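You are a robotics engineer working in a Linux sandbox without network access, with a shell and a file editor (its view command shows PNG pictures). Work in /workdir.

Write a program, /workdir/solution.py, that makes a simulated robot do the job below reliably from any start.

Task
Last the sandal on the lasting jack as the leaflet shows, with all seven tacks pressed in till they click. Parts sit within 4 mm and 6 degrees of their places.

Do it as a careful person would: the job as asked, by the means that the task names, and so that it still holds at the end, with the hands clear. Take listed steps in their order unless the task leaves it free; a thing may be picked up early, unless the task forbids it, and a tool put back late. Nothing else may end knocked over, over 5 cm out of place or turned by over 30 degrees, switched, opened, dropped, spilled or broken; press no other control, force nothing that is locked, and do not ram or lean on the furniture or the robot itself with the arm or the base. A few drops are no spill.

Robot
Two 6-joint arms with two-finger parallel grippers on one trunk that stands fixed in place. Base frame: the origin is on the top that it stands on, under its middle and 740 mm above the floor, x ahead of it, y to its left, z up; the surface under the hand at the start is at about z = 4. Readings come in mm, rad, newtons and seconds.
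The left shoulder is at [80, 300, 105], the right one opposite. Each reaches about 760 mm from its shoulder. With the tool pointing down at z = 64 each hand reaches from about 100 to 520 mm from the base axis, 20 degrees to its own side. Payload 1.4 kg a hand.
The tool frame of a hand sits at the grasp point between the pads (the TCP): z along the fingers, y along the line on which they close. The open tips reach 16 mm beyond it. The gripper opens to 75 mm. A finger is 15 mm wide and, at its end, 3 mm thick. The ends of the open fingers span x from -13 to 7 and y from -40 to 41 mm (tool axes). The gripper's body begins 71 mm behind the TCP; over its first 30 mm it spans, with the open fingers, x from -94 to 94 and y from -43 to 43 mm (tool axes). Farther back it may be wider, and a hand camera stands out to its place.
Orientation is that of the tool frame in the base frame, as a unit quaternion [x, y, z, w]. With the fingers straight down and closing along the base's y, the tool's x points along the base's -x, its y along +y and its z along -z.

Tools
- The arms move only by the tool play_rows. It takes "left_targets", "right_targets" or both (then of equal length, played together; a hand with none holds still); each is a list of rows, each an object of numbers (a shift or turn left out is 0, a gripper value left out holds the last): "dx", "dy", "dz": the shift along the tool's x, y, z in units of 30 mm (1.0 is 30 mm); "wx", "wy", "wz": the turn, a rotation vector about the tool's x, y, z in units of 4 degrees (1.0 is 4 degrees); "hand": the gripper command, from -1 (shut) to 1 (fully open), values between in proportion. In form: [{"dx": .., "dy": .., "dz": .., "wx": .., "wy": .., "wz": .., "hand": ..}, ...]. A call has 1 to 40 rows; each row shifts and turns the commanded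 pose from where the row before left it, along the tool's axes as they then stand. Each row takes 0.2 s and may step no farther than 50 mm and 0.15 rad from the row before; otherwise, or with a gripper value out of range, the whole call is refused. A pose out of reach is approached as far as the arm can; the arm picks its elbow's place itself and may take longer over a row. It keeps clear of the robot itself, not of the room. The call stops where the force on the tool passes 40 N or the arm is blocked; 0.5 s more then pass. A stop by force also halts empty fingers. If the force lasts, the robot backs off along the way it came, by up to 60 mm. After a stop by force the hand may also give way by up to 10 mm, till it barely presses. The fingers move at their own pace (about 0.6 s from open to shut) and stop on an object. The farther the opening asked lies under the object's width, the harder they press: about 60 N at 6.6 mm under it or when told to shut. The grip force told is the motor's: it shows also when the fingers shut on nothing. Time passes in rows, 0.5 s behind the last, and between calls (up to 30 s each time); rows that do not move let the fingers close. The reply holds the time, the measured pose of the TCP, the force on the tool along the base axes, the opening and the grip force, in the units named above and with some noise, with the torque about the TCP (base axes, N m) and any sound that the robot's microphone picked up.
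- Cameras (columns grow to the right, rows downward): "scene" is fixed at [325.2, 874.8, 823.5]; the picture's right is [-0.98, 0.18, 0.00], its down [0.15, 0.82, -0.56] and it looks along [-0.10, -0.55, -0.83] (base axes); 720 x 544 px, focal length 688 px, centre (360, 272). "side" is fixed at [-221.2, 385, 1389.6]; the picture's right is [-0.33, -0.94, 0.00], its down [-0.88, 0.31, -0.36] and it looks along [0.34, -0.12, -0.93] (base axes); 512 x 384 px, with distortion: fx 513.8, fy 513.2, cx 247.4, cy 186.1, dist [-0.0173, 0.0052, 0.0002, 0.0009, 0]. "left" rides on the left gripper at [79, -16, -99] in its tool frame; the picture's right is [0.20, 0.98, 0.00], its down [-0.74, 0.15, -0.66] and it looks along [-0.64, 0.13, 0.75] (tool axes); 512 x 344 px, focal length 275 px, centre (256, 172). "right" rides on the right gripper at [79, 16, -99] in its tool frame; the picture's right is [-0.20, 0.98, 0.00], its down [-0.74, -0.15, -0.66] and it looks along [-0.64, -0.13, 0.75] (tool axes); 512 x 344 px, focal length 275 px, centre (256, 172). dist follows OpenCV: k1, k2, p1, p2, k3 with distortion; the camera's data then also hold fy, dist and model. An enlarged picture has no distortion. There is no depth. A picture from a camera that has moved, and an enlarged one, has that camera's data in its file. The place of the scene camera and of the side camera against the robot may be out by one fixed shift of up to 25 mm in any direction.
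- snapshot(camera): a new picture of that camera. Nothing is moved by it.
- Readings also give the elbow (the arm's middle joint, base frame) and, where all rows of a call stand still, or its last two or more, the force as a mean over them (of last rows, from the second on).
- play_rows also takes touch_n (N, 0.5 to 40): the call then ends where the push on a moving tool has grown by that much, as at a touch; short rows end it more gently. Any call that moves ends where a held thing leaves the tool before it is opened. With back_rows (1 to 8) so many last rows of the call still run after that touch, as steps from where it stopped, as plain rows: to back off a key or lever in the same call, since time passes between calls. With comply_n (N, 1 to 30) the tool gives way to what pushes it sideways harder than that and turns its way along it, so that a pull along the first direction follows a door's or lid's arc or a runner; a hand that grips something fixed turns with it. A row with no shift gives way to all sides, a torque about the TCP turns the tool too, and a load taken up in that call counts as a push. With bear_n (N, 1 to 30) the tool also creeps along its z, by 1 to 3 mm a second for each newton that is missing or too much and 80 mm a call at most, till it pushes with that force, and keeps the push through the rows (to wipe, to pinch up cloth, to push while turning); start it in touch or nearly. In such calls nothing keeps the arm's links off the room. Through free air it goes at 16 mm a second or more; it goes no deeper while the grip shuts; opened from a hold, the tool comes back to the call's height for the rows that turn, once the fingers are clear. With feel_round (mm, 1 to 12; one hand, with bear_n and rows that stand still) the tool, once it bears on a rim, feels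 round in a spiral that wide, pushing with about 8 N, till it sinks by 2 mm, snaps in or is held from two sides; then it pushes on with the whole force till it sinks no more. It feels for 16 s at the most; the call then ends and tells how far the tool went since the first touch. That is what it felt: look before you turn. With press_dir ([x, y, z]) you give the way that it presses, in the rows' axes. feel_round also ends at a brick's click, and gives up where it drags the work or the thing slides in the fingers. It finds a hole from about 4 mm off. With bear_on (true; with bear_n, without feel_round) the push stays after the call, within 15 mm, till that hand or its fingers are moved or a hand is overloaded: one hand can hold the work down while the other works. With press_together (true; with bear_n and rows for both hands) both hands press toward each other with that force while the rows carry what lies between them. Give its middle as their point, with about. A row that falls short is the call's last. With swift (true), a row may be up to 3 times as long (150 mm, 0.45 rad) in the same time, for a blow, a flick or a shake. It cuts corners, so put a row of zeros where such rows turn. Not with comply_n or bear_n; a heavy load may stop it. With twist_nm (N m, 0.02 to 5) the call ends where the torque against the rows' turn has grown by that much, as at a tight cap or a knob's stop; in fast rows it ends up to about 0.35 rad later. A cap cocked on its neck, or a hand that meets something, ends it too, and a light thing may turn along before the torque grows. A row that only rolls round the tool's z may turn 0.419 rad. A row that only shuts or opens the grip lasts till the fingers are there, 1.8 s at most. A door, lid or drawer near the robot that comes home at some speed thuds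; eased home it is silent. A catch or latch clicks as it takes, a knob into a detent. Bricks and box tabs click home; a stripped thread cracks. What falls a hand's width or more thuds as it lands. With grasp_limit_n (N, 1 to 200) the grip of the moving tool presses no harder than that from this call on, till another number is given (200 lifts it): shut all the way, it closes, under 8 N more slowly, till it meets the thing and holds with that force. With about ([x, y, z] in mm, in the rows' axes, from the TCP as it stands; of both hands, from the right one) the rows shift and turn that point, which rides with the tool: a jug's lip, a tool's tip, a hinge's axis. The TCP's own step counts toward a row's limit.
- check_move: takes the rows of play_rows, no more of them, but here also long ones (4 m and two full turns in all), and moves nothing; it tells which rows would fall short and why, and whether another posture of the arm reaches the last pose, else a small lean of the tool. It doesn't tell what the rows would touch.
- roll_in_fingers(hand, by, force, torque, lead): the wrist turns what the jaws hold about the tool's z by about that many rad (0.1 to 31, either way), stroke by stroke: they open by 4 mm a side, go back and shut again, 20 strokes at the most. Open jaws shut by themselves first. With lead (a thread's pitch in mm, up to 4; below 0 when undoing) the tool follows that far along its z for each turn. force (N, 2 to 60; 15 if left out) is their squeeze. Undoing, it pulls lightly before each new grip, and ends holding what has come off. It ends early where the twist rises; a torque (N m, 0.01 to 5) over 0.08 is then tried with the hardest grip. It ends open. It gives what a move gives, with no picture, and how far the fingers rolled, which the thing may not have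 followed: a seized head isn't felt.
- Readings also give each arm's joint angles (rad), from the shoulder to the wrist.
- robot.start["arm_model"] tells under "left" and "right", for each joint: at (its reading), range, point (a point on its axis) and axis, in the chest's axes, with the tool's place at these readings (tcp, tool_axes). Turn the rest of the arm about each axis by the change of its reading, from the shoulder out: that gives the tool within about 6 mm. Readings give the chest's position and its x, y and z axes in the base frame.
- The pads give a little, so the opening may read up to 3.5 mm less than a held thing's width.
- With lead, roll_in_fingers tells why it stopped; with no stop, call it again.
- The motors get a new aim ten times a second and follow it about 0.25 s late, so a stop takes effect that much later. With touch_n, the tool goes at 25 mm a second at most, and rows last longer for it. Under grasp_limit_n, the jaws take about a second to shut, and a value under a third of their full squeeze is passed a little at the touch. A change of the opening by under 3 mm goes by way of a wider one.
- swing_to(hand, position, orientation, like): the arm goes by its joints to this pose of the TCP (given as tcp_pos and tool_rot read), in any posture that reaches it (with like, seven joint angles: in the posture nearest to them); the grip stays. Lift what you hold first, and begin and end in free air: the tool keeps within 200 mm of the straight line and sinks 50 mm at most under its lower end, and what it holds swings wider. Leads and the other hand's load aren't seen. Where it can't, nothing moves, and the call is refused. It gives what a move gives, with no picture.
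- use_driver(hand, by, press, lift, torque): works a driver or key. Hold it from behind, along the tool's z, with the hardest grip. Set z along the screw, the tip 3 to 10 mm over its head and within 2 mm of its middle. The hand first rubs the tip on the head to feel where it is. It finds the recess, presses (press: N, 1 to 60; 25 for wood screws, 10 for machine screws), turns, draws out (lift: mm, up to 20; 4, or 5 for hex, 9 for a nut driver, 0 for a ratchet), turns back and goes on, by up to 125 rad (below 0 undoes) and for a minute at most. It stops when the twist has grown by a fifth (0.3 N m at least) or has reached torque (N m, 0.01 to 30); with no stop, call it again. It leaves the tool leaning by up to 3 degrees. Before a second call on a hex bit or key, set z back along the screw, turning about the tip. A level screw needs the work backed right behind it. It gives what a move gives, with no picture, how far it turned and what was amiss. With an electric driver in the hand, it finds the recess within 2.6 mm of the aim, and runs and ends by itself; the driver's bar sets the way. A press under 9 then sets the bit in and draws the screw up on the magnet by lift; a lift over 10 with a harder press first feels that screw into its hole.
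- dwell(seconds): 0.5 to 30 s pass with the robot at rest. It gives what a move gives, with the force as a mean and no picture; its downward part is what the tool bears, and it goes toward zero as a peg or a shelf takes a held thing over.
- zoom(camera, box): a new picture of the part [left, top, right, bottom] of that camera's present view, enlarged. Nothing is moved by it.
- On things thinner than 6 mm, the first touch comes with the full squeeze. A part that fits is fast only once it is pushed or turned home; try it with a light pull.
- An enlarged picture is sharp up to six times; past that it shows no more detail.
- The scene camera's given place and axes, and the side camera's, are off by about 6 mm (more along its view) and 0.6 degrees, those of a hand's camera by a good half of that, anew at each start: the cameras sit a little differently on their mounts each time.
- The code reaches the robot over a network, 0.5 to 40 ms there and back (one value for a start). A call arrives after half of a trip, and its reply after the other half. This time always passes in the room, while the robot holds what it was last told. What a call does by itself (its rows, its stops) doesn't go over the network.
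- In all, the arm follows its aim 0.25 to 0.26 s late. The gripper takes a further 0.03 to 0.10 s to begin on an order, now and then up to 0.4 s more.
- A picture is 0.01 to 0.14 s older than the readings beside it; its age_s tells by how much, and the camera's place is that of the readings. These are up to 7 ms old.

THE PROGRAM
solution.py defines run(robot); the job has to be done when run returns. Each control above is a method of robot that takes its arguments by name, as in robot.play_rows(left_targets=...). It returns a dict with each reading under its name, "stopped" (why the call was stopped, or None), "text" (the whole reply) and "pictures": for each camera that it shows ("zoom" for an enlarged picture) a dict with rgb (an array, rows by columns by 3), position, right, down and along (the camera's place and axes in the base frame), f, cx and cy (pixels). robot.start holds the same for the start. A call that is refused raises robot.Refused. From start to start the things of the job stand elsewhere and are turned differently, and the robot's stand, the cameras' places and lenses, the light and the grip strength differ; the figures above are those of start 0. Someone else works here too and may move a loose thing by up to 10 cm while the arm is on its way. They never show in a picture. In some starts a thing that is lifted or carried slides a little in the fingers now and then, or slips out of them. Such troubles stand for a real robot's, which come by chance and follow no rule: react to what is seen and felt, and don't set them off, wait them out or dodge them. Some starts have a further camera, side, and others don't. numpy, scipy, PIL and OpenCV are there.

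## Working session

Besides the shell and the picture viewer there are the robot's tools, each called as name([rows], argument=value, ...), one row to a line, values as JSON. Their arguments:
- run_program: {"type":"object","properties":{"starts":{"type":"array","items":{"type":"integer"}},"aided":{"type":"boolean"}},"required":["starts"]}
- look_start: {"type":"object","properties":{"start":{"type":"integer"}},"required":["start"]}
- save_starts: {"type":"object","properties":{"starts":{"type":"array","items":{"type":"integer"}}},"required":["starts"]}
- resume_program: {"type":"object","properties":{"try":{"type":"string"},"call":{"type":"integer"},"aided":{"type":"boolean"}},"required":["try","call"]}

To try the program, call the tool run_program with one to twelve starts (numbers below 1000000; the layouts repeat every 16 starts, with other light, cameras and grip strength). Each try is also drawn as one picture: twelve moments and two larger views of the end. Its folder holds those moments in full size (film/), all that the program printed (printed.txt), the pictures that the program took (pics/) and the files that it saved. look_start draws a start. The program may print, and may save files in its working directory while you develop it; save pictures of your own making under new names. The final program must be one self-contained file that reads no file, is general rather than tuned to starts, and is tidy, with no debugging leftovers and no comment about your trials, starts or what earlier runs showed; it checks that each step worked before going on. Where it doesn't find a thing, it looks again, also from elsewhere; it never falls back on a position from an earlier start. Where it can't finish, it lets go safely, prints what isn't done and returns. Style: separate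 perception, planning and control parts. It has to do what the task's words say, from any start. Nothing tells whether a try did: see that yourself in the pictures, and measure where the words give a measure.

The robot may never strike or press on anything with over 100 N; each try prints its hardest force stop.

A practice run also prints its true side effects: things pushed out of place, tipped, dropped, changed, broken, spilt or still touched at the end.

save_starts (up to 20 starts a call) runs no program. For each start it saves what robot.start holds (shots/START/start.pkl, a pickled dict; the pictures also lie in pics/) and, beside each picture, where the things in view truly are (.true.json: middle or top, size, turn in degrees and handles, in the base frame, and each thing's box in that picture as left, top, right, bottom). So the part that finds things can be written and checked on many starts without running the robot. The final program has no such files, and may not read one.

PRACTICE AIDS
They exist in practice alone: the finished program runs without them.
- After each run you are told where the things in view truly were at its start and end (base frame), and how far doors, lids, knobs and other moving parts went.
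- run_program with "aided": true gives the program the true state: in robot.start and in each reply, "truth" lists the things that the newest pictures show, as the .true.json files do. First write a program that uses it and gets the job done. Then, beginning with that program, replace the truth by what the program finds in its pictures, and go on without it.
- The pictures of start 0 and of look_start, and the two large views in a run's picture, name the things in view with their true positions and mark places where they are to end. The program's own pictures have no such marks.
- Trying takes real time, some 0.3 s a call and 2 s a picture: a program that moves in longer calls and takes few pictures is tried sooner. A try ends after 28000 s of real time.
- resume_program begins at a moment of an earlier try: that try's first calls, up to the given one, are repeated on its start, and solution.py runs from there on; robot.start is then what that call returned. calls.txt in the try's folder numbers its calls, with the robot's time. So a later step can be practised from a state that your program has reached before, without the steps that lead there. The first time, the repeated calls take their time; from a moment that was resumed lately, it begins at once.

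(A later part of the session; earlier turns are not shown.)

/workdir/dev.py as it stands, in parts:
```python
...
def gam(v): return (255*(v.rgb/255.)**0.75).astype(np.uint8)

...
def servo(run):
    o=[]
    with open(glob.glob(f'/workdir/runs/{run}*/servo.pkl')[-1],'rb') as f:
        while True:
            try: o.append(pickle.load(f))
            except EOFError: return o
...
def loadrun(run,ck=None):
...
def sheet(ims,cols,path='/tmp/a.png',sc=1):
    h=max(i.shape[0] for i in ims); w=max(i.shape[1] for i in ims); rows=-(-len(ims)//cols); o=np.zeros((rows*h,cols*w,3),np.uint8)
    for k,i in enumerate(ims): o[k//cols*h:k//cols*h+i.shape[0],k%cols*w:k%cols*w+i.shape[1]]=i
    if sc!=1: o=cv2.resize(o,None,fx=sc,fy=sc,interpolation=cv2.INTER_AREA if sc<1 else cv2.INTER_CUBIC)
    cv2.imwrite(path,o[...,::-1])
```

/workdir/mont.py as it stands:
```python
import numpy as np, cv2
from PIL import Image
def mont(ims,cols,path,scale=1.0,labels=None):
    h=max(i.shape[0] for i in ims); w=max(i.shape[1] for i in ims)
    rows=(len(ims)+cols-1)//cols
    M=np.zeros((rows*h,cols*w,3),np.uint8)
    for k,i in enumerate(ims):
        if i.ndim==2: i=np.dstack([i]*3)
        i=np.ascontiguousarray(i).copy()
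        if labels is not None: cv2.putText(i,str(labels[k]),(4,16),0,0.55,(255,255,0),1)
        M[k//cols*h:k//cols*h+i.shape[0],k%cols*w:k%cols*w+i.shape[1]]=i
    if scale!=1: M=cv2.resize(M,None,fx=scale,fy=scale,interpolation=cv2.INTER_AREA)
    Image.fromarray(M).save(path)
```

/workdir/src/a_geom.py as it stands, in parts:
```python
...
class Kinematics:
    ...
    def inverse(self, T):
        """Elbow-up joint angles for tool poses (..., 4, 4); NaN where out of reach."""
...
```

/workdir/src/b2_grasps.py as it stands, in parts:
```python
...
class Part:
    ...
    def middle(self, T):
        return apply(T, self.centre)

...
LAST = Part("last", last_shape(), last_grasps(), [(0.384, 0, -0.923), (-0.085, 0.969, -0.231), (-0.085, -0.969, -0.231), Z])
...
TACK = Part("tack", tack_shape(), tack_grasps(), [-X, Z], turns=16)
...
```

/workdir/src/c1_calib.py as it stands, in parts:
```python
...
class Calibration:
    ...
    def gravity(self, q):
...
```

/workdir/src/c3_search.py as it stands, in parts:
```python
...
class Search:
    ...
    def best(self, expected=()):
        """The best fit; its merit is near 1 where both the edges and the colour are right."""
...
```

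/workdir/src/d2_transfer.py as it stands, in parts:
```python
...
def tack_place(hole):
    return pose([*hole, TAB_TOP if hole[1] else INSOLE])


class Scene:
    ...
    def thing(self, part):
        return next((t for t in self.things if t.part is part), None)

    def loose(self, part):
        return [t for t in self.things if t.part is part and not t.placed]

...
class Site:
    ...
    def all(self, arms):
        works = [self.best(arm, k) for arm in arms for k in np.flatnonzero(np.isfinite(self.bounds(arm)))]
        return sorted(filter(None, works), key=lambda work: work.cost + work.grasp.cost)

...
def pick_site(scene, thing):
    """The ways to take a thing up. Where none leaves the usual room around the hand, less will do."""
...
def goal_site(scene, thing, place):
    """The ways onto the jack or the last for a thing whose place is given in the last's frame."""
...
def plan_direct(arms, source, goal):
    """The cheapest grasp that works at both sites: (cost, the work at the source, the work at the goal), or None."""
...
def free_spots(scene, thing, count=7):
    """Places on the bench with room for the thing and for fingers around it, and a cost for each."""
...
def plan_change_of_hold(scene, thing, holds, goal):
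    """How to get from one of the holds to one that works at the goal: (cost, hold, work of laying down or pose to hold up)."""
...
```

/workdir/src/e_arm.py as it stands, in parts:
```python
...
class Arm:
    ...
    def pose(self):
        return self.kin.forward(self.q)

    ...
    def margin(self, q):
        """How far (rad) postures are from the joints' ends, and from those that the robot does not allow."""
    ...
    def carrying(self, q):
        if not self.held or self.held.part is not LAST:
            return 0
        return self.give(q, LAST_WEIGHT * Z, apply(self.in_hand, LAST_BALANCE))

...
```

```bash
cd /workdir; cat > t_a.py <<'E'
from dev import *
job,V=loadrun('049_start44','0727'); s=job.scene
for t in s.things: print(t.part.name,t.middle.round(),t.pose[:3,2].round(2),t.placed)
tk=s.loose(TACK)
g=goal_site(s,tk[0],tack_place((34,16)))
F=g.all(s.arms); print(len(F),[(w.arm.name,round(w.cost+w.grasp.cost,1),w.grasp.approach.round(1),round(w.grasp.width)) for w in F[:10]])
for t in tk:
    src=pick_site(s,t); H=src.all(s.arms); print(t.middle.round(),len(H),[(w.arm.name,round(w.cost+w.grasp.cost,1),w.grasp.approach.round(1),round(w.grasp.width)) for w in H[:12]])
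    print(' direct',plan_direct(s.arms,src,g) is not None,'change',plan_change_of_hold(s,t,H,g) is not None, free_spots(s,t))
E
python t_a.py; sed -n 1,151p src/b2_grasps.py | grep -n "tack" -i -A14 | head -90
```

```text
last [274. -32. 102.] [-0. -0.  1.] True
insole [274. -31. 136.] [-0. -0.  1.] True
heel piece [276.  61. 125.] [-0. -0.  1.] True
toe band [ 273. -103.  120.] [-0. -0.  1.] True
shank [274.  -4. 138.] [-0. -0.  1.] True
tack [ 250. -103.  137.] [-0. -0.  1.] True
tack [ 298. -103.  138.] [-0. -0.  1.] True
tack [247. -58. 138.] [-0. -0.  1.] True
tack [258.  48. 138.] [-0. -0.  1.] True
tack [301. -58. 138.] [-0. -0.  1.] True
tack [386. 188.   5.] [-0.35 -0.94  0.  ] False
tack [221. 264.  13.] [-0.01  0.01 -1.  ] False
vamp strap [274. -57. 112.] [-0. -0.  1.] True
14 [('left', np.float64(0.2), array([-1., -0., -0.]), 12), ('right', np.float64(0.2), array([-1., -0., -0.]), 12), ('left', np.float64(0.4), array([-1., -0., -0.]), 12), ('right', np.float64(0.5), array([-1., -0., -0.]), 12), ('left', np.float64(0.6), array([-1., -0., -0.]), 12), ('right', np.float64(0.6), array([-1., -0., -0.]), 12), ('left', np.float64(1.0), array([-1., -0., -0.]), 12), ('right', np.float64(1.3), array([-1., -0., -0.]), 12), ('left', np.float64(1.5), array([-1., -0., -0.]), 12), ('left', np.float64(1.6), array([-1., -0., -0.]), 12)]
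[386. 188.   5.] 1 [('left', np.float64(9.1), array([-1., -0., -0.]), 26)]
 direct False change True [(array([152.28,  -0.96,   0.  ]), np.float64(0.0)), (array([153.01,  71.04,   0.  ]), np.float64(0.0)), (array([151.55, -72.96,   0.  ]), np.float64(0.0)), (array([392.51,  20.61,   0.  ]), np.float64(0.0)), (array([464.5 ,  19.88,   0.  ]), np.float64(0.0)), (array([514.93, 259.39,   0.  ]), np.float64(0.0)), (array([ 174.82, -145.2 ,    0.  ]), np.float64(0.9678460976055242))]
[221. 264.  13.] 14 [('left', np.float64(0.6), array([0., 0., 1.]), 12), ('left', np.float64(0.7), array([0., 0., 1.]), 12), ('right', np.float64(1.0), array([0., 0., 1.]), 12), ('right', np.float64(1.0), array([0., 0., 1.]), 12), ('left', np.float64(1.1), array([0., 0., 1.]), 12), ('left', np.float64(1.1), array([0., 0., 1.]), 12), ('left', np.float64(2.5), array([0., 0., 1.]), 3), ('left', np.float64(2.5), array([0., 0., 1.]), 3), ('right', np.float64(2.9), array([0., 0., 1.]), 3), ('right', np.float64(2.9), array([0., 0., 1.]), 3), ('left', np.float64(2.9), array([0., 0., 1.]), 3), ('left', np.float64(2.9), array([0., 0., 1.]), 3)]
 direct False change False [(array([152.28,  -0.96,   0.  ]), np.float64(0.0)), (array([153.01,  71.04,   0.  ]), np.float64(0.0)), (array([151.55, -72.96,   0.  ]), np.float64(0.0)), (array([392.51,  20.61,   0.  ]), np.float64(0.0)), (array([464.5 ,  19.88,   0.  ]), np.float64(0.0)), (array([514.93, 259.39,   0.  ]), np.float64(0.0)), (array([ 174.82, -145.2 ,    0.  ]), np.float64(0.9678460976055242))]
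79:def tack_grasps():
80-    """The fingertips stay just above the head's underside. A steep tool presses best, and a low camera sees the pin."""
81-    from_side = [g._replace(pose=shifted(g.pose, Z * (1.3 - apply(g.pose, FINGER_CORNERS[:8])[:, 2].min())),
82-                            cost=1.6 * (1 - abs(g.pose[2, 2]) / 0.77) + 0.8 * (g.pose[2, 0] > 0))
83-                 for g in grasps_across((0, 0, 9), Y, -X, 12, 4.2, (-50, -42, -34, -20, 0, 20, 34, 42, 50))]
84-    in_a_corner = [g for aside in (-3.5, 0, 3.5) for g in grasps_across((0, aside, -1), Z, -X, 26, 4.2, (-25, 0, 25), 2.5 + abs(aside) / 6)]
85-    in_a_corner += grasps_across((0, 0, -6), Y, Z, 2.8, 3.5, (-45, 0, 45), 2.5)
86-    for height, width in ((13, 12), (1, 12), (-9, 2.8)):
87-        in_a_corner += grasps_across((0, 0, height), Y, -X, width, 4.2, (-25, 0, 25), 2.0 + (width < 12))
88-    return from_side + grasps_across((0, 0, 0), Y, Z, 12, 9.5, (-45, 0, 45), 0.5) + in_a_corner
89-
90-
91-def pushing_grasps():
92:    """The shut fingers just above the middle of a tack's head."""
93-    tilts = (-50, -35, -18, 0, 18, 35, 50)
94:    return [g._replace(pose=shifted(g.pose, -X * lowest_spot(g.pose)[0])) for g in grasps_across((0, 0, TACK_HEAD), Y, -Z, 0, -3, tilts)]
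95-
96-
97-def lowest_spot(tool):
98-    """The middle of the fingertips' lowest part."""
99-    corners = apply(tool, FINGER_CORNERS[:12] * [1, 0, 1])
100-    return corners[corners[:, 2] < corners[:, 2].min() + 1].mean(0)
101-
102-
103-class Part:
104-    """A kind of part. Its rests are the poses in which it lies still with its middle over the origin."""
105-
106-    def __init__(self, name, mesh, grasps, downs, turns=1):
107-        self.name, self.mesh, self.grasps = name, mesh, grasps
108-        self.turns = [pose(rotation=rot(Z * 2 * math.pi * k / turns)) for k in range(turns)]
--
131:        points = self.cloud[self.cloud[:, 2] > 0.5] if self.name == "tack" else self.cloud
132-        return points[np.random.default_rng(0).permutation(len(points))[:90]]
133-
134-    @functools.cached_property
135-    def sketch(self):
136-        """Few points that stand for the part while it is carried."""
137-        return self.mesh.surface(np.clip(self.radius / 5, 5, 16))
138-
139-
140-LAST = Part("last", last_shape(), last_grasps(), [(0.384, 0, -0.923), (-0.085, 0.969, -0.231), (-0.085, -0.969, -0.231), Z])
141-INSOLE_PART = Part("insole", insole_shape(), insole_grasps(), [-Z])
142-SHANK_PART = Part("shank", shank_shape(), shank_grasps(), [-Z], turns=2)
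143-VAMP = Part("vamp strap", strap_shape(VAMP_RIMS, 27), strap_grasps(VAMP_RIMS), [(0.417, 0, -0.909), X, -X, Z])
144-BAND = Part("toe band", strap_shape(BAND_RIMS, 24), strap_grasps(BAND_RIMS), [(0.234, 0, -0.972), X, -X, Z])
145-HEEL = Part("heel piece", heel_shape(), heel_grasps(), [-Z, Z])
146:TACK = Part("tack", tack_shape(), tack_grasps(), [-X, Z], turns=16)
147-JACK_PART = Part("jack", JACK, [], [-Z])
148:PARTS, SLIDING = [LAST, INSOLE_PART, SHANK_PART, VAMP, BAND, HEEL, TACK], (VAMP, BAND, HEEL)
149-
150-PLACES = {LAST: pose(), INSOLE_PART: pose([0, 0, INSOLE]), SHANK_PART: pose([86, 0, INSOLE + SHANK]),
151-          VAMP: pose([140, 0, TAB_TOP]), BAND: pose([185, 0, TAB_TOP]), HEEL: pose([34, 0, TAB_TOP])}
```

```bash
cd /workdir; grep -h "STEP\|TROUBLE\|TEXT\|LAY\|ASIDE\|HAND\|PICK\|LOST\|costs\|may reach" runs/049_start45/log.txt | sed 's/ *[0-9]*s cpu *[0-9]*|/|/; s/  */ /g; s/\([0-9]\.[0-9]\)[0-9]*/\1/g; s/ open [0-9.]*//; s/width/w/' | cut -c1-90 | awk '$1+0>590' | head -60; ./seg 049_start44 728 746; python - <<'E'
import sys; sys.argv=['x']
from dev import *
job,V=loadrun('049_start44','0727'); a=[v for v in V if v.call in (730,732,733,734)]
job,V=loadrun('049_start45'); b=[v for v in V if v.call>630][:5]
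print([v.call for v in a+b])
sheet([gam(v) for v in (a+b)[:9]],3,sc=.8)
E
```

```text
 594| TEXT ['heard: snap']
 599| STEP heel piece None 0
 600| PICK heel piece left w 58.3 cost 0.0+0.2 [ 0.3 -0.3 -0.8]
 634| STEP heel piece (34, -16) 0
 634| tack costs [None, None, None]
 635| PICK tack left w 26.0 cost 0.1+2.6 [-0.2 0.3 -0.9]
 653| TROUBLE the tack is not held as it should be
 657| STEP heel piece (34, -16) 1
 657| tack costs [None, None, None]
 663| TROUBLE no hand can get at the tack
 668| STEP heel piece (34, -16) 2
 668| tack costs [None, None, None]
 671| may reach right [119. 226. 19.] False
 678| TROUBLE no hand can get at the tack
 684| STEP heel piece (34, -16) 3
 684| tack costs [None, None, None]
 690| TROUBLE no hand can get at the tack
 695| STEP heel piece (34, -16) 4
 695| tack costs [None, None, None]
 701| TROUBLE no hand can get at the tack
 705| STEP heel piece (34, -16) 5
 705| tack costs [None, None, None]
 711| TROUBLE no hand can get at the tack
 716| STEP heel piece (34, -16) 6
 716| tack costs [None, None, None]
 722| TROUBLE no hand can get at the tack
 727| STEP heel piece (34, -16) 7
 727| tack costs [None, None, None]
 733| TROUBLE no hand can get at the tack
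 738| STEP heel piece (34, -16) 8
 738| tack costs [None, None, None]
 744| TROUBLE no hand can get at the tack
 749| STEP heel piece (34, -16) 9
 749| tack costs [None, None, None]
 755| TROUBLE no hand can get at the tack
 760| STEP heel piece (34, -16) 10
 760| tack costs [None, None, None]
 766| TROUBLE no hand can get at the tack
 775| STEP heel piece None 1
 800| STEP heel piece (34, -16) 11
 800| tack costs [None, None, None]
 807| TROUBLE no hand can get at the tack
 728| PICK tack left width 26 open 38 cost 0.89+8.21 [0.32 -0.12 -0.94]
 730| refit tack 0.27 0.81 [4.6 -1.4 -7.4] [-8.7 1.8 -0.3] [6.3 -5.4 0.2]
 734| examined tack [386 188 5] [382 180 13] 0.81 0.73
 734| TROUBLE the tack is not where it was
 734| TRUE last(277 -28 103 -91/0) inso(277 -27 137 -91/0) shan(278 -1 140 89/0) stra(277 -54 114 -91/1) band(275 -100 122 -92/1) piec(279 64 126 -90/0) tack(252 -100 139
 738| audit 0.75 [-1.9 1.3 -0.8] [-0.5 -0.1 -0.7] [-1 0.1 -1] [-0.2 0.1 -0.2]
 738| audit last 0.75 0.48 0 [-0.5 -0.7 0.8] [0.2 0.4 -0.1]
 738| audit shank 0.82 1.98 0.57 [0.2 1 -0.3] [-2.5 0.4 -0.6]
 738| STEP heel piece (34, 16) 1
 738| tack costs [None, None]
 738| PICK tack left width 2.6 open 26.6 cost 0.41+2.92 [0.71 -0.01 -0.71]
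 740| refit tack 0.82 1 [-0 0.7 -2] [-0 -0.7 2] [0.2 0.9 1.1]
 742| refit tack 0.75 2 [0.2 -0 0.5] [0.2 0 -0.5] [0.1 0.4 -1.6]
 744| shut tack 1.3 35.6 for 2.6 [1.3 0.4 0.4] [0.2 0.2 0]
 746| in hand tack 0.91 0.71 [2 -0.3 0.2] [0 0 -0]
 746| SET ASIDE tack
 746| LAY tack [152.28 -0.99 12.14]
[730, 732, 734, 633, 634, 637, 639, 645]
```

View /tmp/a.png

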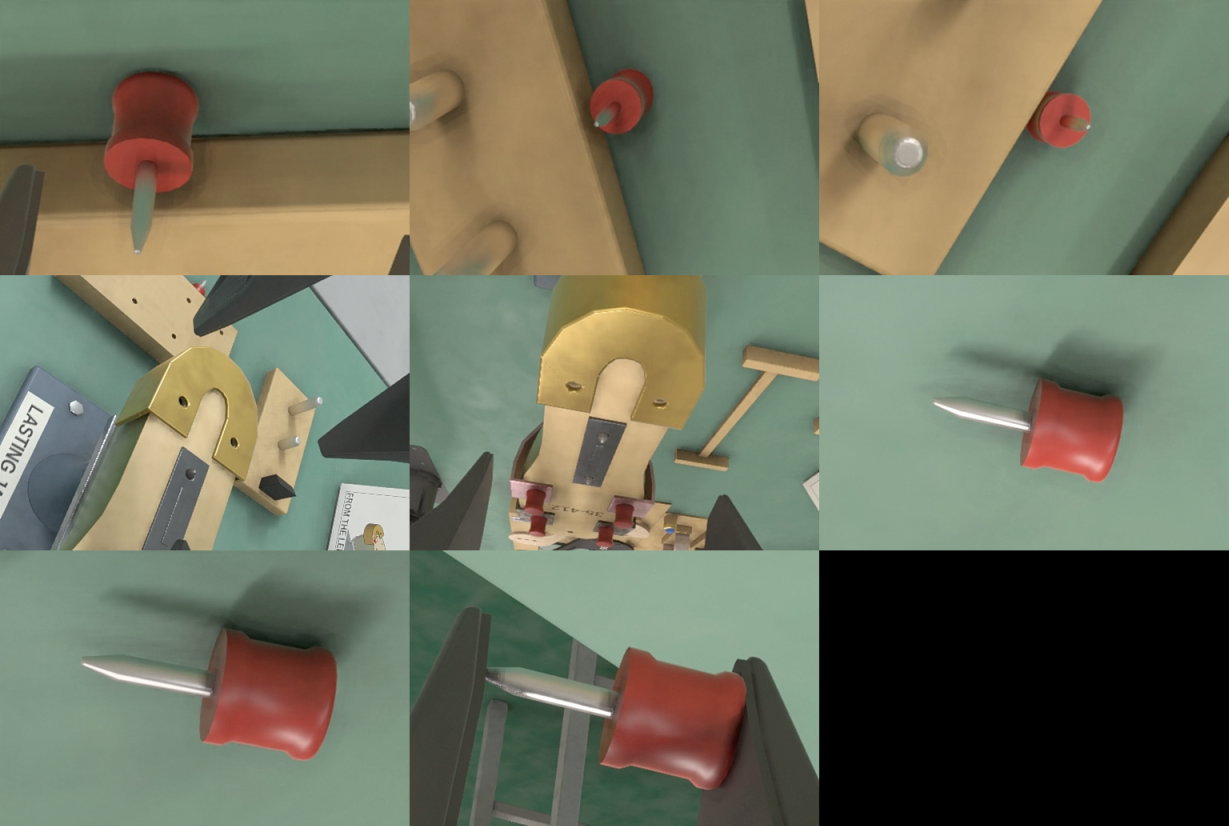

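```bash
cd /workdir; ./seg 049_start32 128 160 "settle\|touch \|CHECKP\|TRUE"; grep -n "LAST_WEIGHT\b.*=\|LAST_BALANCE.*=" src/*.py | head -3; python - <<'E'
from dev import *
S=servo('049_start32')
for s in S:
    if s['call']>140: print(s['call'],s['arm'],len(s['commands']),'before',s['before'].round(2),'tgt',s['target'].round(2),'carry',np.round(s['carrying'],3),'trail',(s['commands'][-1]-s['after']).round(3))
job,V=loadrun('049_start32','0156'); a=job.arms[1]
print(a.q,a.pose,a.in_hand, a.carrying(a.q), a.calibration.gravity(a.q))
print([ (t['name'],t['centre'],t.get('yaw'),t.get('tilt')) for t in V[-1].truth if 'last' in t['name']],[ (t['name'],t['centre'],t.get('yaw'),t.get('tilt')) for t in V[0].truth if 'last' in t['name']])
E
ls runs/049_start32/ runs/049_start32/film
```

```text
 128| refit vamp strap 0.82 1 [-4.1 -2.4 1] [-0.7 -4.4 1.7] [-0.1 0.7 -0.5]
 128| STEP last None 0
 128| PICK last left width 51.6 open 75 cost 0.27+0.05 [0.01 0.26 -0.97]
 130| refit last 0.97 0.22 [-1.5 1.5 0.4] [-1 -1.9 2.1] [-0.2 0.9 0.2]
 132| refit last 0.98 0.35 [-0.1 0.4 0.1] [-0.4 -0.2 0.1] [0.1 -0 -0]
 135| shut last 51.8 60.4 for 51.6 [-0.2 -0.1 0.3] [0.2 0 -0.5]
 137| in hand last 0.92 0.19 [-0.5 -0.3 0.5] [-0.2 -0.1 0]
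 137| HAND OVER last [299.37 90.63 153.3]
 140| refit last 0.98 0.62 [1.2 0.4 -0.1] [-0.5 0.7 0.2] [0.4 -0.2 0.1]
 142| refit last 0.98 1.18 [0.3 -0.5 -0] [0.3 -0.4 -0.4] [0.1 -0 0.4]
 148| shut last 39.7 60 for 39.2 [0.8 -0.5 0.4] [0.7 0.2 -0.4]
 153| in hand last 0.75 0.59 [-4 -3.4 -1.8] [-1.8 4.5 -4.3]
 153| SET ASIDE last
 153| TROUBLE there is no room to lay the last down
 155| in hand last 0.94 0.56 [0.4 2.4 -0.2] [0.5 0.6 3.1]
 155| STEP last None 1
 156| TEXT ['stopped in row 40 (right hand): the arm was blocked; the commanded pose is now the measured one']
 156| TROUBLE the right arm was stopped: stopped in row 40 (right hand): the arm was blocked; the commanded pose is now the measured one
 157| in hand last 0.98 0.54 [0.2 0.1 0] [0.2 0.3 0.5]
 157| STEP last None 2
 158| TEXT ['stopped in row 9 (right hand): the arm was blocked; the commanded pose is now the measured one']
 158| TROUBLE the right arm was stopped: stopped in row 9 (right hand): the arm was blocked; the commanded pose is now the measured one
 159| in hand last 0.97 0.55 [-0.3 -0.5 -0.1] [0.1 0.5 -0.5]
 159| STEP last None 3
 159| SET ASIDE last
 159| TROUBLE there is no room to lay the last down
 160| in hand last 0.99 0.53 [0.2 -0.7 0.2] [0.4 -0 -0.1]
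 160| STEP last None 4
 160| SET ASIDE last
 160| TROUBLE there is no room to lay the last down
src/b1_parts.py:29:LAST_WEIGHT, LAST_BALANCE = 4.0, (97, 0, -25)       # N, and where it acts
141 right 5 before [ 1.28 -0.27  1.73  0.89  2.27  1.55] tgt [ 1.16 -0.28  1.76  0.79  2.19  1.43] carry 0 trail [-0.   -0.    0.01 -0.01 -0.   -0.01]
143 right 5 before [ 1.16 -0.28  1.76  0.8   2.19  1.43] tgt [ 1.09 -0.27  1.77  0.75  2.13  1.37] carry 0 trail [ 0.   -0.    0.   -0.01 -0.   -0.01]
144 right 3 before [ 1.09 -0.26  1.77  0.75  2.14  1.36] tgt [ 1.1  -0.27  1.77  0.75  2.13  1.37] carry 0 trail [ 0.   -0.01  0.01 -0.   -0.   -0.  ]
145 right 1 before [ 1.1  -0.26  1.75  0.75  2.13  1.36] tgt [ 1.1  -0.26  1.75  0.77  2.13  1.37] carry 0 trail [ 0.01 -0.    0.01 -0.    0.    0.  ]
146 right 1 before [ 1.09 -0.27  1.76  0.77  2.13  1.37] tgt [ 1.09 -0.27  1.76  0.76  2.13  1.37] carry 0 trail [ 0.01  0.    0.01 -0.01  0.01  0.  ]
147 right 1 before [ 1.09 -0.26  1.76  0.77  2.13  1.37] tgt [ 1.09 -0.27  1.76  0.76  2.13  1.37] carry 0 trail [ 0.01 -0.01  0.01 -0.01  0.01  0.01]
151 left 7 before [0.43 0.04 1.71 1.21 0.91 1.86] tgt [0.3  0.06 1.58 1.42 0.9  1.71] carry 0 trail [ 0.01  0.    0.   -0.01 -0.01  0.01]
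152 left 17 before [0.29 0.06 1.57 1.43 0.89 1.69] tgt [-0.53  0.1   1.4   0.96  1.55 -0.02] carry 0 trail [-0.    0.   -0.01 -0.   -0.   -0.  ]
154 right 12 before [ 1.09 -0.25  1.77  0.83  2.12  1.35] tgt [ 1.29 -0.27  1.73  0.89  2.27  1.55] carry [-0.   -0.02 -0.02 -0.07  0.02  0.02] trail [ 0.01 -0.02 -0.03 -0.08  0.03  0.03]
176 right 54 before [ 1.31  0.31  2.03 -0.62  2.11  1.57] tgt [-0.48  0.1   1.39  0.92  1.58  0.05] carry [ 0.   -0.02 -0.02 -0.05 -0.    0.  ] trail [ 0.05 -0.01 -0.2   0.08  0.1  -0.04]
[ 1.27  0.32  2.05 -0.59  2.08  1.52] [[ -0.7    0.02   0.72 261.63]
 [  0.7    0.23   0.68 216.29]
 [ -0.15   0.97  -0.17 168.79]
 [  0.     0.     0.     1.  ]] [[ -0.69  -0.72  -0.08  97.94]
 [ -0.09  -0.02   1.    30.81]
 [ -0.72   0.69  -0.05 118.58]
 [  0.     0.     0.     1.  ]] [-0.   -0.03 -0.03 -0.12  0.    0.03] [ 0.06  7.87  5.38  1.39 -0.05 -0.05]
[('flat-soled last', [271.0, 264.0, 139.0], -90.0, 1), ('lasting tack', [245.0, 572.0, 6.0], 172.0, 90), ('lasting tack', [361.0, 388.0, 6.0], -168.0, 90), ('lasting tack', [136.0, 432.0, 6.0], 115.0, 90), ('lasting tack', [161.0, 206.0, 6.0], -71.0, 90), ('lasting tack', [59.0, 505.0, 6.0], -9.0, 90), ('lasting tack', [508.0, 376.0, 6.0], 19.0, 90), ('lasting tack', [198.0, 614.0, 6.0], 56.0, 90), ('lasting leaflet', [642.0, 270.0, 133.0], -90.0, 0)] [('flat-soled last', [423.0, 427.0, 56.0], -90.0, 0), ('lasting tack', [245.0, 572.0, 6.0], 172.0, 90), ('lasting tack', [361.0, 388.0, 6.0], -168.0, 90), ('lasting tack', [136.0, 432.0, 6.0], 115.0, 90), ('lasting tack', [161.0, 206.0, 6.0], -71.0, 90), ('lasting tack', [59.0, 505.0, 6.0], -9.0, 90), ('lasting tack', [508.0, 376.0, 6.0], 19.0, 90), ('lasting tack', [198.0, 614.0, 6.0], 56.0, 90)]
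runs/049_start32/:
calls.txt
ck
film
film.png
log.txt
o
pics
printed.txt
servo.pkl
solution.py
views.pkl

runs/049_start32/film:
00_0s.png
01_12s.png
02_39s.png
03_53s.png
04_91s.png
05_129s.png
06_174s.png
07_200s.png
08_249s.png
09_279s.png
10_331s.png
11_357s.png
```

```bash
cd /workdir; python - <<'E'
import cv2,numpy as np
f=['08_249s','09_279s','10_331s','11_357s']
ims=[cv2.imread(f'runs/049_start32/film/{n}.png') for n in f]
print(ims[0].shape)
o=np.vstack([np.hstack(ims[:2]),np.hstack(ims[2:])]); cv2.imwrite('/tmp/a.png',cv2.resize(o,None,fx=1200/o.shape[1],fy=1200/o.shape[1],interpolation=cv2.INTER_AREA))
E
sed -n 155,160p runs/049_start32/calls.txt | cut -c1-200; sed -n 1,45p src/b2_grasps.py; cat devscene.py t_dry.py
```

```text
(400, 640, 3)
155 314.0 s snapshot
156 323.2 s play_rows
157 323.2 s snapshot
158 326.4 s play_rows
159 326.4 s snapshot
160 327.4 s snapshot


# ======================================================================
# How each part can be held, how it can lie, and the way to its place
# ======================================================================

Grasp = collections.namedtuple("Grasp", "pose width approach touching cost")
TILTS = (-45, -30, -15, 0, 15, 30, 45)


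def grasps_across(centre, closing, approach, width, reach, tilts=TILTS, cost=0.0, touching=False):
    """Grasps about one line of closing: the fingertips pass the centre by the reach, along the approach.

    Touching grasps are those whose fingertips come down on what the part lies on.
    """
    closing = unit(closing)
    approach = unit(approach - closing * np.dot(approach, closing))
    grasps = []
    for tilt, side in itertools.product(tilts, (1, -1)):
        R = frame_zy(centre, rot(closing * tilt * DEG) @ approach, side * closing)[:3, :3]
        middle = R @ [0.5, 0, min(10, FINGERTIP - reach / 2)]
        ahead = ((FINGER_CORNERS[:16] * [1, 0, 1] @ R.T - middle) @ approach).max()
        origin = np.array(centre) - middle + approach * (reach - ahead)
        grasps.append(Grasp(pose(origin, R), width, approach, touching, cost + 0.4 * (tilt / 45) ** 2))
    return grasps


def last_grasps():
    grasps = []
    for x, cost in ((74, 0), (62, 0.2), (86, 0.4), (48, 0.8)):
        grasps += grasps_across((x, 0, 0), Y, -Z, 51.6, 26, (-60,) + TILTS + (60,), cost)
    for (x, depth, cost), side in itertools.product(((136, 42, 2), (146, 38, 2.5), (160, 33, 3.5)), (-1, 1)):
        grasps += grasps_across((x, 0, -depth / 2), Z, side * Y, depth, 5, cost=cost)
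    return grasps


def insole_grasps():
    grasps = grasps_across((86, 0, 0), Y, -Z, 52.2, INSOLE, cost=2.0, touching=True)
    for x, cost in ((86, 0), (74, 0.4), (56, 1.0)):
        grasps += grasps_across((x, 0, 0), Y, -Z, 52.2, 6, cost=cost)
    return grasps


def shank_grasps():
    return [g for x, cost in ((0, 0), (-12, 0.3), (12, 0.3), (-24, 1), (24, 1))
from dev import *
import dev
from t_search import levelled
dev.say=dev.checkpoint=dev.draw=dev.report=lambda *a,**k:None
def scene_of(n):
    job,V,F=levelled(n)
    for p,t,T,sup,c in F:
        if p in PARTS: job.scene.things.append(Thing(p,T)); job.scene.things[-1].truth=t; job.scene.things[-1].sup=sup; job.scene.things[-1].c=c
    for a in job.arms: a.parked=True
    return job
def why(s,t):
    site=pick_site(s,t); out=collections.Counter()
    for arm in s.arms:
        site.bounds(arm); R=site.rough[arm]
        for w,k in zip(*np.nonzero(np.isfinite(R))):
            g=site.grasps[k]; way=site.ways[w]; tools=shifted(way@g.pose,-2.5*g.touching*way[:,:3,:3]@g.approach); q=arm.kin.inverse(tools)
            if arm.margin(q).min()<=LEAST_MARGIN: out['reach']+=1; continue
            hr=site.hard.hand_room(tools,g.width,arm.balls).min(); pr=posture_room(arm,q,g.width,site.hard).min()
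            if hr<=0: out['hand']+=1
            elif pr<=0: out['links']+=1
            else: out['wayin' if not site.way_in(arm,g,way[-1],tools[-1]) else 'ok']+=1
    return dict(out)
def plan_map(s,marks=(),sc=0.8):
    im=np.full((int(700*sc),int(1100*sc),3),255,np.uint8)
    def put(P,c):
        u=((650-P[:,1])*sc).astype(int); v=((640-P[:,0])*sc).astype(int); k=(u>=0)&(u<im.shape[1])&(v>=0)&(v<im.shape[0]); im[v[k],u[k]]=c
    for P,_ in s.robot+[(apply(s.jack,p),0) for p,_ in furniture_clouds()]: put(P[P[:,2]<110],(170,170,170))
    col={LAST:(0,120,0),INSOLE_PART:(200,150,50),SHANK_PART:(0,0,255),VAMP:(255,0,255),BAND:(0,160,160),HEEL:(180,180,0),TACK:(255,0,0)}
    for t in s.things: put(t.cloud,col[t.part])
    for t in marks: cv2.circle(im,(int((650-t.middle[1])*sc),int((640-t.middle[0])*sc)),16,(0,0,0),1)
    return im
def ideal(n):
    job=scene_of(n); s=job.scene
    for t in s.things:
        if t.part is TACK:
            if t.truth['tilt']==90:
                a=t.pose[:3,2]*[1,1,0]; t.pose=frame_zy([0,0,0],unit(a),np.cross(Z,unit(a))); t.pose=shifted(t.pose,t.c*[1,1,0]+Z*t.truth['centre'][2]-t.middle)
            else: t.pose=shifted(t.pose,t.c*[1,1,0]+Z*t.truth['centre'][2]-t.middle)
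    return job
def later_of(s,t):
    L=copy.copy(s); L.things=[u for u in s.things if u is t or u.part is TACK or list(PLACES).index(u.part)>(list(PLACES).index(t.part) if t.part is not TACK else 3)]
    for part,place in PLACES.items():
        if all(u.part is not part for u in L.things): u=Thing(part,s.jack@LAST_ON_JACK@place); u.placed=True; L.things.append(u)
    return L
from devscene import *
import resource
for n in map(int,sys.argv[1:]):
    job=ideal(n); s=job.scene; t0=time.process_time(); out=[]
    for a in job.arms: a.q_read=PARK.copy()
    for t in s.things:
        u=t.part is not LAST and under_the_work(s,t); h=hindrance(s,t,[t])
        if u or h: out.append('%s%s%s%s'%(t.part.name[:4],t.middle[:2].round().astype(int),(' under:'+str(bool(plan_pick(s,t,None))))*bool(u),' hind:'+h.part.name[:4] if h else ''))
    print(n,'%.0fs'%(time.process_time()-t0),resource.getrusage(0).ru_maxrss//1024,'MB',len(s.things),'; '.join(out),flush=True)
```

View /tmp/a.png

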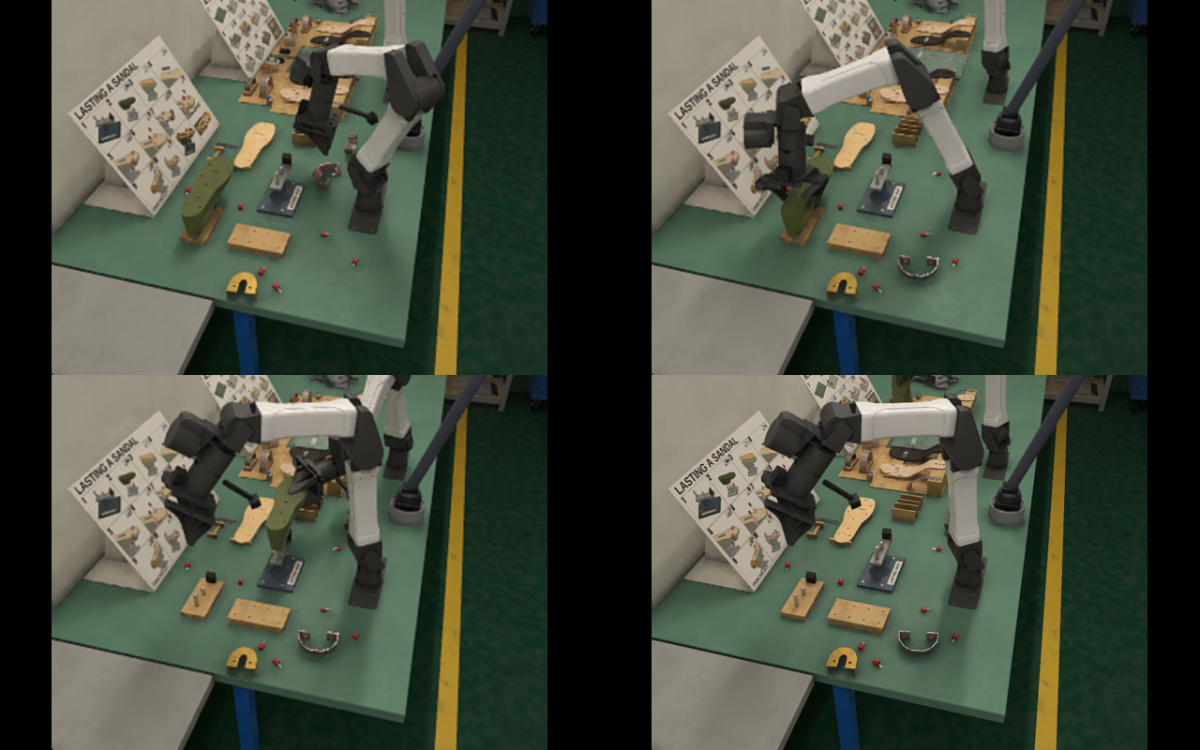

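```bash
cd /workdir; cat > t_a.py <<'E'
from dev import *
job,V=loadrun('049_start32','0128'); s=job.scene; t=s.thing(LAST); L,R=job.arms
print(L.kin.__dict__.keys()); print(L.kin.low if hasattr(L.kin,'low') else L.kin.ranges)
g=goal_site(s,t,pose()); src=pick_site(s,t)
for a in (L,):
  for k,gr in enumerate(g.grasps):
    q=a.kin.inverse(g.ways[0]@gr.pose); m=a.margin(q)
    if np.nanmax(m)>-0.1: print(k,round(gr.width),gr.pose[:3,3].round(),gr.pose[:3,2].round(2),gr.pose[:3,0].round(1),m.round(2),q[0].round(2),bool(g.best(a,k)),bool(src.best(a,k)))
print([(w.arm.name,round(w.cost,1),round(w.grasp.cost,1),round(w.grasp.width)) for w in g.all(s.arms)])
E
python t_a.py | cut -c1-220
```

```text
dict_keys(['at', 'low', 'high', 'points', 'axes', 'tool', 'base', 'level', 'wrist_in_tool', 'ahead', 'shoulder', 'lengths', 'slopes'])
[-2.58 -1.54  0.54 -1.54  0.18 -2.06]
1 52 [ 71.  -0. -10.] [ 0.87  0.   -0.5 ] [0.5 0.  0.9] [-0.29 -0.22 -0.14 -0.07] [-0.68  0.28  1.85  1.85  0.85  0.54] False False
3 51 [ 72.   0. -10.] [ 0.71  0.   -0.71] [0.7 0.  0.7] [-0.19 -0.12 -0.04  0.04] [-0.63  0.13  1.8   1.75  0.97  0.76] False False
4 52 [73. -0. -9.] [ 0.5   0.   -0.87] [-0.9  0.  -0.5] [-0.15 -0.08 -0.    0.08] [-0.24 -0.13  1.7   1.72  1.07 -1.86] False False
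5 51 [72. -0. -9.] [ 0.5   0.   -0.87] [0.9 0.  0.5] [-0.11 -0.04  0.04  0.12] [-0.54  0.01  1.76  1.67  1.14  0.95] False False
6 53 [74.  0. -9.] [ 0.26  0.   -0.97] [-1.   0.  -0.3] [-0.06  0.01  0.09  0.17] [-0.03 -0.18  1.72  1.62  1.31 -1.62] False False
7 51 [73.  0. -9.] [ 0.26  0.   -0.97] [1.  0.  0.3] [-0.05  0.02  0.1   0.18] [-0.4  -0.1   1.74  1.61  1.34  1.13] False False
8 54 [ 74.  -0. -10.] [ 0.  0. -1.] [-1.  0.  0.] [-0.02  0.05  0.13  0.21] [ 0.18 -0.18  1.75  1.58  1.57 -1.41] False True
9 52 [ 74.   0. -10.] [ 0.  0. -1.] [1. 0. 0.] [-0.01  0.05  0.14  0.21] [-0.23 -0.17  1.74  1.58  1.57  1.32] False True
10 58 [75.  0. -9.] [-0.26  0.   -0.97] [-1.   0.   0.3] [-0.03  0.04  0.12  0.2 ] [ 0.37 -0.13  1.77  1.6   1.81 -1.21] False True
11 52 [74. -0. -9.] [-0.26  0.   -0.97] [ 1.   0.  -0.3] [-0.03  0.03  0.11  0.19] [-0.02 -0.19  1.72  1.6   1.83  1.53] False True
12 52 [75. -0. -9.] [-0.5   0.   -0.87] [ 0.9  0.  -0.5] [-0.11 -0.04  0.04  0.12] [ 0.19 -0.15  1.72  1.67  2.09  1.76] False True
13 53 [ 76.   0. -10.] [-0.71  0.   -0.71] [ 0.7  0.  -0.7] [-0.24 -0.17 -0.09 -0.01] [ 0.37 -0.07  1.74  1.81  2.29  2.05] False False
16 51 [ 59.  -0. -10.] [ 0.87  0.   -0.5 ] [0.5 0.  0.9] [-0.31 -0.25 -0.17 -0.1 ] [-0.71  0.31  1.81  1.88  0.87  0.51] False False
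18 51 [ 60.   0. -10.] [ 0.71  0.   -0.71] [0.7 0.  0.7] [-0.21 -0.14 -0.06  0.02] [-0.66  0.17  1.77  1.77  0.99  0.72] False False
19 51 [61.  0. -9.] [ 0.5   0.   -0.87] [-0.9  0.  -0.5] [-0.17 -0.11 -0.02  0.05] [-0.29 -0.11  1.69  1.74  1.08 -1.92] False False
20 51 [60. -0. -9.] [ 0.5   0.   -0.87] [0.9 0.  0.5] [-0.12 -0.06  0.03  0.11] [-0.58  0.04  1.74  1.69  1.15  0.91] False False
21 52 [62.  0. -9.] [ 0.26  0.   -0.97] [-1.   0.  -0.3] [-0.07 -0.    0.08  0.16] [-0.09 -0.17  1.71  1.64  1.31 -1.68] False False
22 51 [61.  0. -9.] [ 0.26  0.   -0.97] [1.  0.  0.3] [-0.05  0.01  0.1   0.18] [-0.45 -0.07  1.72  1.62  1.34  1.09] False False
23 52 [ 62.   0. -10.] [ 0.  0. -1.] [-1.  0.  0.] [-0.02  0.05  0.13  0.21] [ 0.13 -0.19  1.75  1.58  1.57 -1.46] False True
24 51 [ 62.   0. -10.] [ 0.  0. -1.] [1. 0. 0.] [-0.01  0.06  0.14  0.22] [-0.28 -0.15  1.73  1.58  1.57  1.27] False False
25 53 [63. -0. -9.] [-0.26  0.   -0.97] [-1.   0.   0.3] [-0.02  0.04  0.13  0.21] [ 0.32 -0.15  1.79  1.59  1.82 -1.27] False True
26 51 [62.  0. -9.] [-0.26  0.   -0.97] [ 1.   0.  -0.3] [-0.02  0.05  0.13  0.21] [-0.08 -0.19  1.73  1.58  1.83  1.47] False True
27 51 [63.  0. -9.] [-0.5   0.   -0.87] [ 0.9  0.  -0.5] [-0.08 -0.01  0.07  0.15] [ 0.13 -0.17  1.74  1.65  2.09  1.7 ] False True
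28 51 [ 64.   0. -10.] [-0.71  0.   -0.71] [ 0.7  0.  -0.7] [-0.2  -0.14 -0.05  0.03] [ 0.32 -0.09  1.76  1.77  2.31  1.98] False False
31 54 [ 83.   0. -10.] [ 0.87  0.   -0.5 ] [0.5 0.  0.9] [-0.26 -0.2  -0.12 -0.04] [-0.64  0.25  1.88  1.83  0.82  0.57] False False
32 54 [ 84.   0. -10.] [ 0.71  0.   -0.71] [-0.7  0.  -0.7] [-0.26 -0.2  -0.11 -0.05] [-0.36 -0.05  1.73  1.83  0.86 -2.09] False False
33 53 [ 84.  -0. -10.] [ 0.71  0.   -0.71] [0.7 0.  0.7] [-0.16 -0.1  -0.01  0.07] [-0.59  0.1   1.83  1.73  0.96  0.79] False False
34 54 [85. -0. -9.] [ 0.5   0.   -0.87] [-0.9  0.  -0.5] [-0.12 -0.06  0.02  0.1 ] [-0.18 -0.14  1.72  1.69  1.06 -1.8 ] False False
35 53 [84.  0. -9.] [ 0.5   0.   -0.87] [0.9 0.  0.5] [-0.09 -0.02  0.06  0.14] [-0.49 -0.02  1.79  1.66  1.12  0.99] False False
36 56 [86.  0. -9.] [ 0.26  0.   -0.97] [-1.   0.  -0.3] [-0.04  0.02  0.11  0.18] [ 0.03 -0.18  1.72  1.61  1.31 -1.56] False False
37 53 [85. -0. -9.] [ 0.26  0.   -0.97] [1.  0.  0.3] [-0.04  0.03  0.11  0.19] [-0.36 -0.12  1.76  1.6   1.33  1.18] False False
38 60 [ 86.  -0. -10.] [ 0.  0. -1.] [-1.  0.  0.] [-0.01  0.05  0.13  0.21] [ 0.24 -0.17  1.74  1.58  1.57 -1.36] False True
39 53 [ 86.  -0. -10.] [ 0.  0. -1.] [1. 0. 0.] [-0.01  0.05  0.13  0.21] [-0.18 -0.18  1.74  1.58  1.57  1.38] False True
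40 64 [87. -0. -9.] [-0.26  0.   -0.97] [-1.   0.   0.3] [-0.04  0.03  0.11  0.19] [ 0.41 -0.11  1.75  1.61  1.81 -1.16] False True
41 53 [86.  0. -9.] [-0.26  0.   -0.97] [ 1.   0.  -0.3] [-0.05  0.02  0.1   0.18] [ 0.03 -0.18  1.72  1.61  1.83  1.59] False True
42 54 [87. -0. -9.] [-0.5   0.   -0.87] [ 0.9  0.  -0.5] [-0.13 -0.07  0.02  0.09] [ 0.24 -0.14  1.71  1.7   2.08  1.83] False True
43 56 [ 88.   0. -10.] [-0.71  0.   -0.71] [ 0.7  0.  -0.7] [-0.28 -0.21 -0.12 -0.05] [ 0.42 -0.04  1.72  1.84  2.28  2.11] False False
48 51 [ 46.  -0. -10.] [ 0.71  0.   -0.71] [0.7 0.  0.7] [-0.23 -0.17 -0.09 -0.01] [-0.7   0.21  1.72  1.8   1.01  0.68] False False
49 51 [47.  0. -9.] [ 0.5   0.   -0.87] [-0.9  0.  -0.5] [-0.2  -0.13 -0.05  0.03] [-0.35 -0.08  1.67  1.77  1.09 -1.99] False False
50 51 [46.  0. -9.] [ 0.5   0.   -0.87] [0.9 0.  0.5] [-0.14 -0.07  0.01  0.09] [-0.62  0.07  1.7   1.71  1.16  0.86] False False
51 51 [48.  0. -9.] [ 0.26  0.   -0.97] [-1.   0.  -0.3] [-0.08 -0.02  0.06  0.14] [-0.15 -0.16  1.7   1.65  1.31 -1.75] False False
52 51 [47. -0. -9.] [ 0.26  0.   -0.97] [1.  0.  0.3] [-0.06  0.    0.09  0.17] [-0.5  -0.05  1.7   1.63  1.35  1.04] False False
53 51 [ 48.   0. -10.] [ 0.  0. -1.] [-1.  0.  0.] [-0.02  0.05  0.13  0.21] [ 0.06 -0.19  1.76  1.58  1.57 -1.53] False True
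54 51 [ 48.  -0. -10.] [ 0.  0. -1.] [1. 0. 0.] [-0.01  0.06  0.14  0.22] [-0.34 -0.14  1.71  1.57  1.57  1.21] False False
55 51 [49. -0. -9.] [-0.26  0.   -0.97] [-1.   0.   0.3] [-0.01  0.06  0.14  0.22] [ 0.25 -0.16  1.8   1.58  1.82 -1.33] False True
56 51 [48.  0. -9.] [-0.26  0.   -0.97] [ 1.   0.  -0.3] [-0.    0.07  0.15  0.23] [-0.14 -0.19  1.72  1.57  1.83  1.4 ] False True
57 51 [49.  0. -9.] [-0.5   0.   -0.87] [ 0.9  0.  -0.5] [-0.05  0.02  0.1   0.18] [ 0.07 -0.18  1.75  1.61  2.09  1.63] False True
58 51 [ 50.   0. -10.] [-0.71  0.   -0.71] [ 0.7  0.  -0.7] [-0.16 -0.09 -0.01  0.07] [ 0.26 -0.12  1.78  1.72  2.33  1.9 ] False False
73 51 [129. -11. -25.] [0.71 0.71 0.  ] [-0.7  0.7  0. ] [-0.1  -0.19 -0.38 -0.74] [-0.63 -1.64  3.1   0.15  0.13 -1.6 ] False False
75 56 [131. -12. -28.] [0.5  0.87 0.  ] [ 0.9 -0.5  0. ] [-0.08 -0.15 -0.23 -0.67] [-0.74 -1.05  3.13 -0.48  0.29  1.55] False False
78 44 [136. -11. -22.] [0. 1. 0.] [-1.  0.  0.] [-0.06 -0.13 -0.21 -0.29] [ 1.24 -1.14  3.11 -0.38  2.79 -1.55] False False
80 43 [139. -12. -22.] [-0.26  0.97  0.  ] [-1.  -0.3  0. ] [-0.08 -0.08 -0.08 -0.11] [ 1.24 -0.62  3.02 -0.75  3.05 -1.5 ] False False
83 46 [141. -12. -23.] [-0.5   0.87  0.  ] [0.9 0.5 0. ] [-0.43 -0.33 -0.19 -0.06] [ 1.26 -0.    2.69  2.    2.95 -1.61] False False
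101 52 [141. -12. -26.] [0.5  0.87 0.  ] [ 0.9 -0.5  0. ] [-0.08 -0.15 -0.23 -9.  ] [-0.67 -1.15  3.12 -0.38  0.36  1.56] False False
102 40 [144. -12. -20.] [0.26 0.97 0.  ] [-1.   0.3  0. ] [-0.1  -0.19 -0.36 -0.69] [ 1.14 -1.64  3.08  0.13  2.43 -1.56] False False
104 39 [146. -11. -20.] [0. 1. 0.] [-1.  0.  0.] [-0.04 -0.11 -0.19 -0.25] [ 1.27 -1.02  3.09 -0.47  2.82 -1.55] False False
107 41 [148. -12. -21.] [-0.26  0.97  0.  ] [1.  0.3 0. ] [-0.04 -0.1  -0.24 -0.5 ] [ 1.17 -1.57  3.08  0.1   2.99  1.61] False False
109 41 [151. -12. -20.] [-0.5   0.87  0.  ] [0.9 0.5 0. ] [-0.45 -0.35 -0.22 -0.1 ] [ 1.29  0.02  2.65  2.02  2.92 -1.6 ] False False
127 47 [155. -12. -23.] [0.5  0.87 0.  ] [ 0.9 -0.5  0. ] [-0.07 -0.14 -0.22 -9.  ] [-0.55 -1.28  3.12 -0.26  0.48  1.56] False False
128 35 [158. -12. -17.] [0.26 0.97 0.  ] [-1.   0.3  0. ] [-0.04 -0.11 -0.19 -0.26] [ 1.22 -1.47  3.09 -0.04  2.51 -1.56] False False
130 33 [160. -11. -17.] [0. 1. 0.] [-1.  0.  0.] [-0.01 -0.08 -0.15 -0.2 ] [ 1.3  -0.87  3.06 -0.59  2.86 -1.55] False False
133 35 [162. -12. -18.] [-0.26  0.97  0.  ] [1.  0.3 0. ] [-0.08 -0.09 -0.17 -0.25] [ 1.24 -1.39  3.07 -0.03  3.05  1.65] False False
[('right', np.float64(1.8), np.float64(3.0), 39), ('right', np.float64(1.5), np.float64(3.9), 33)]
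```

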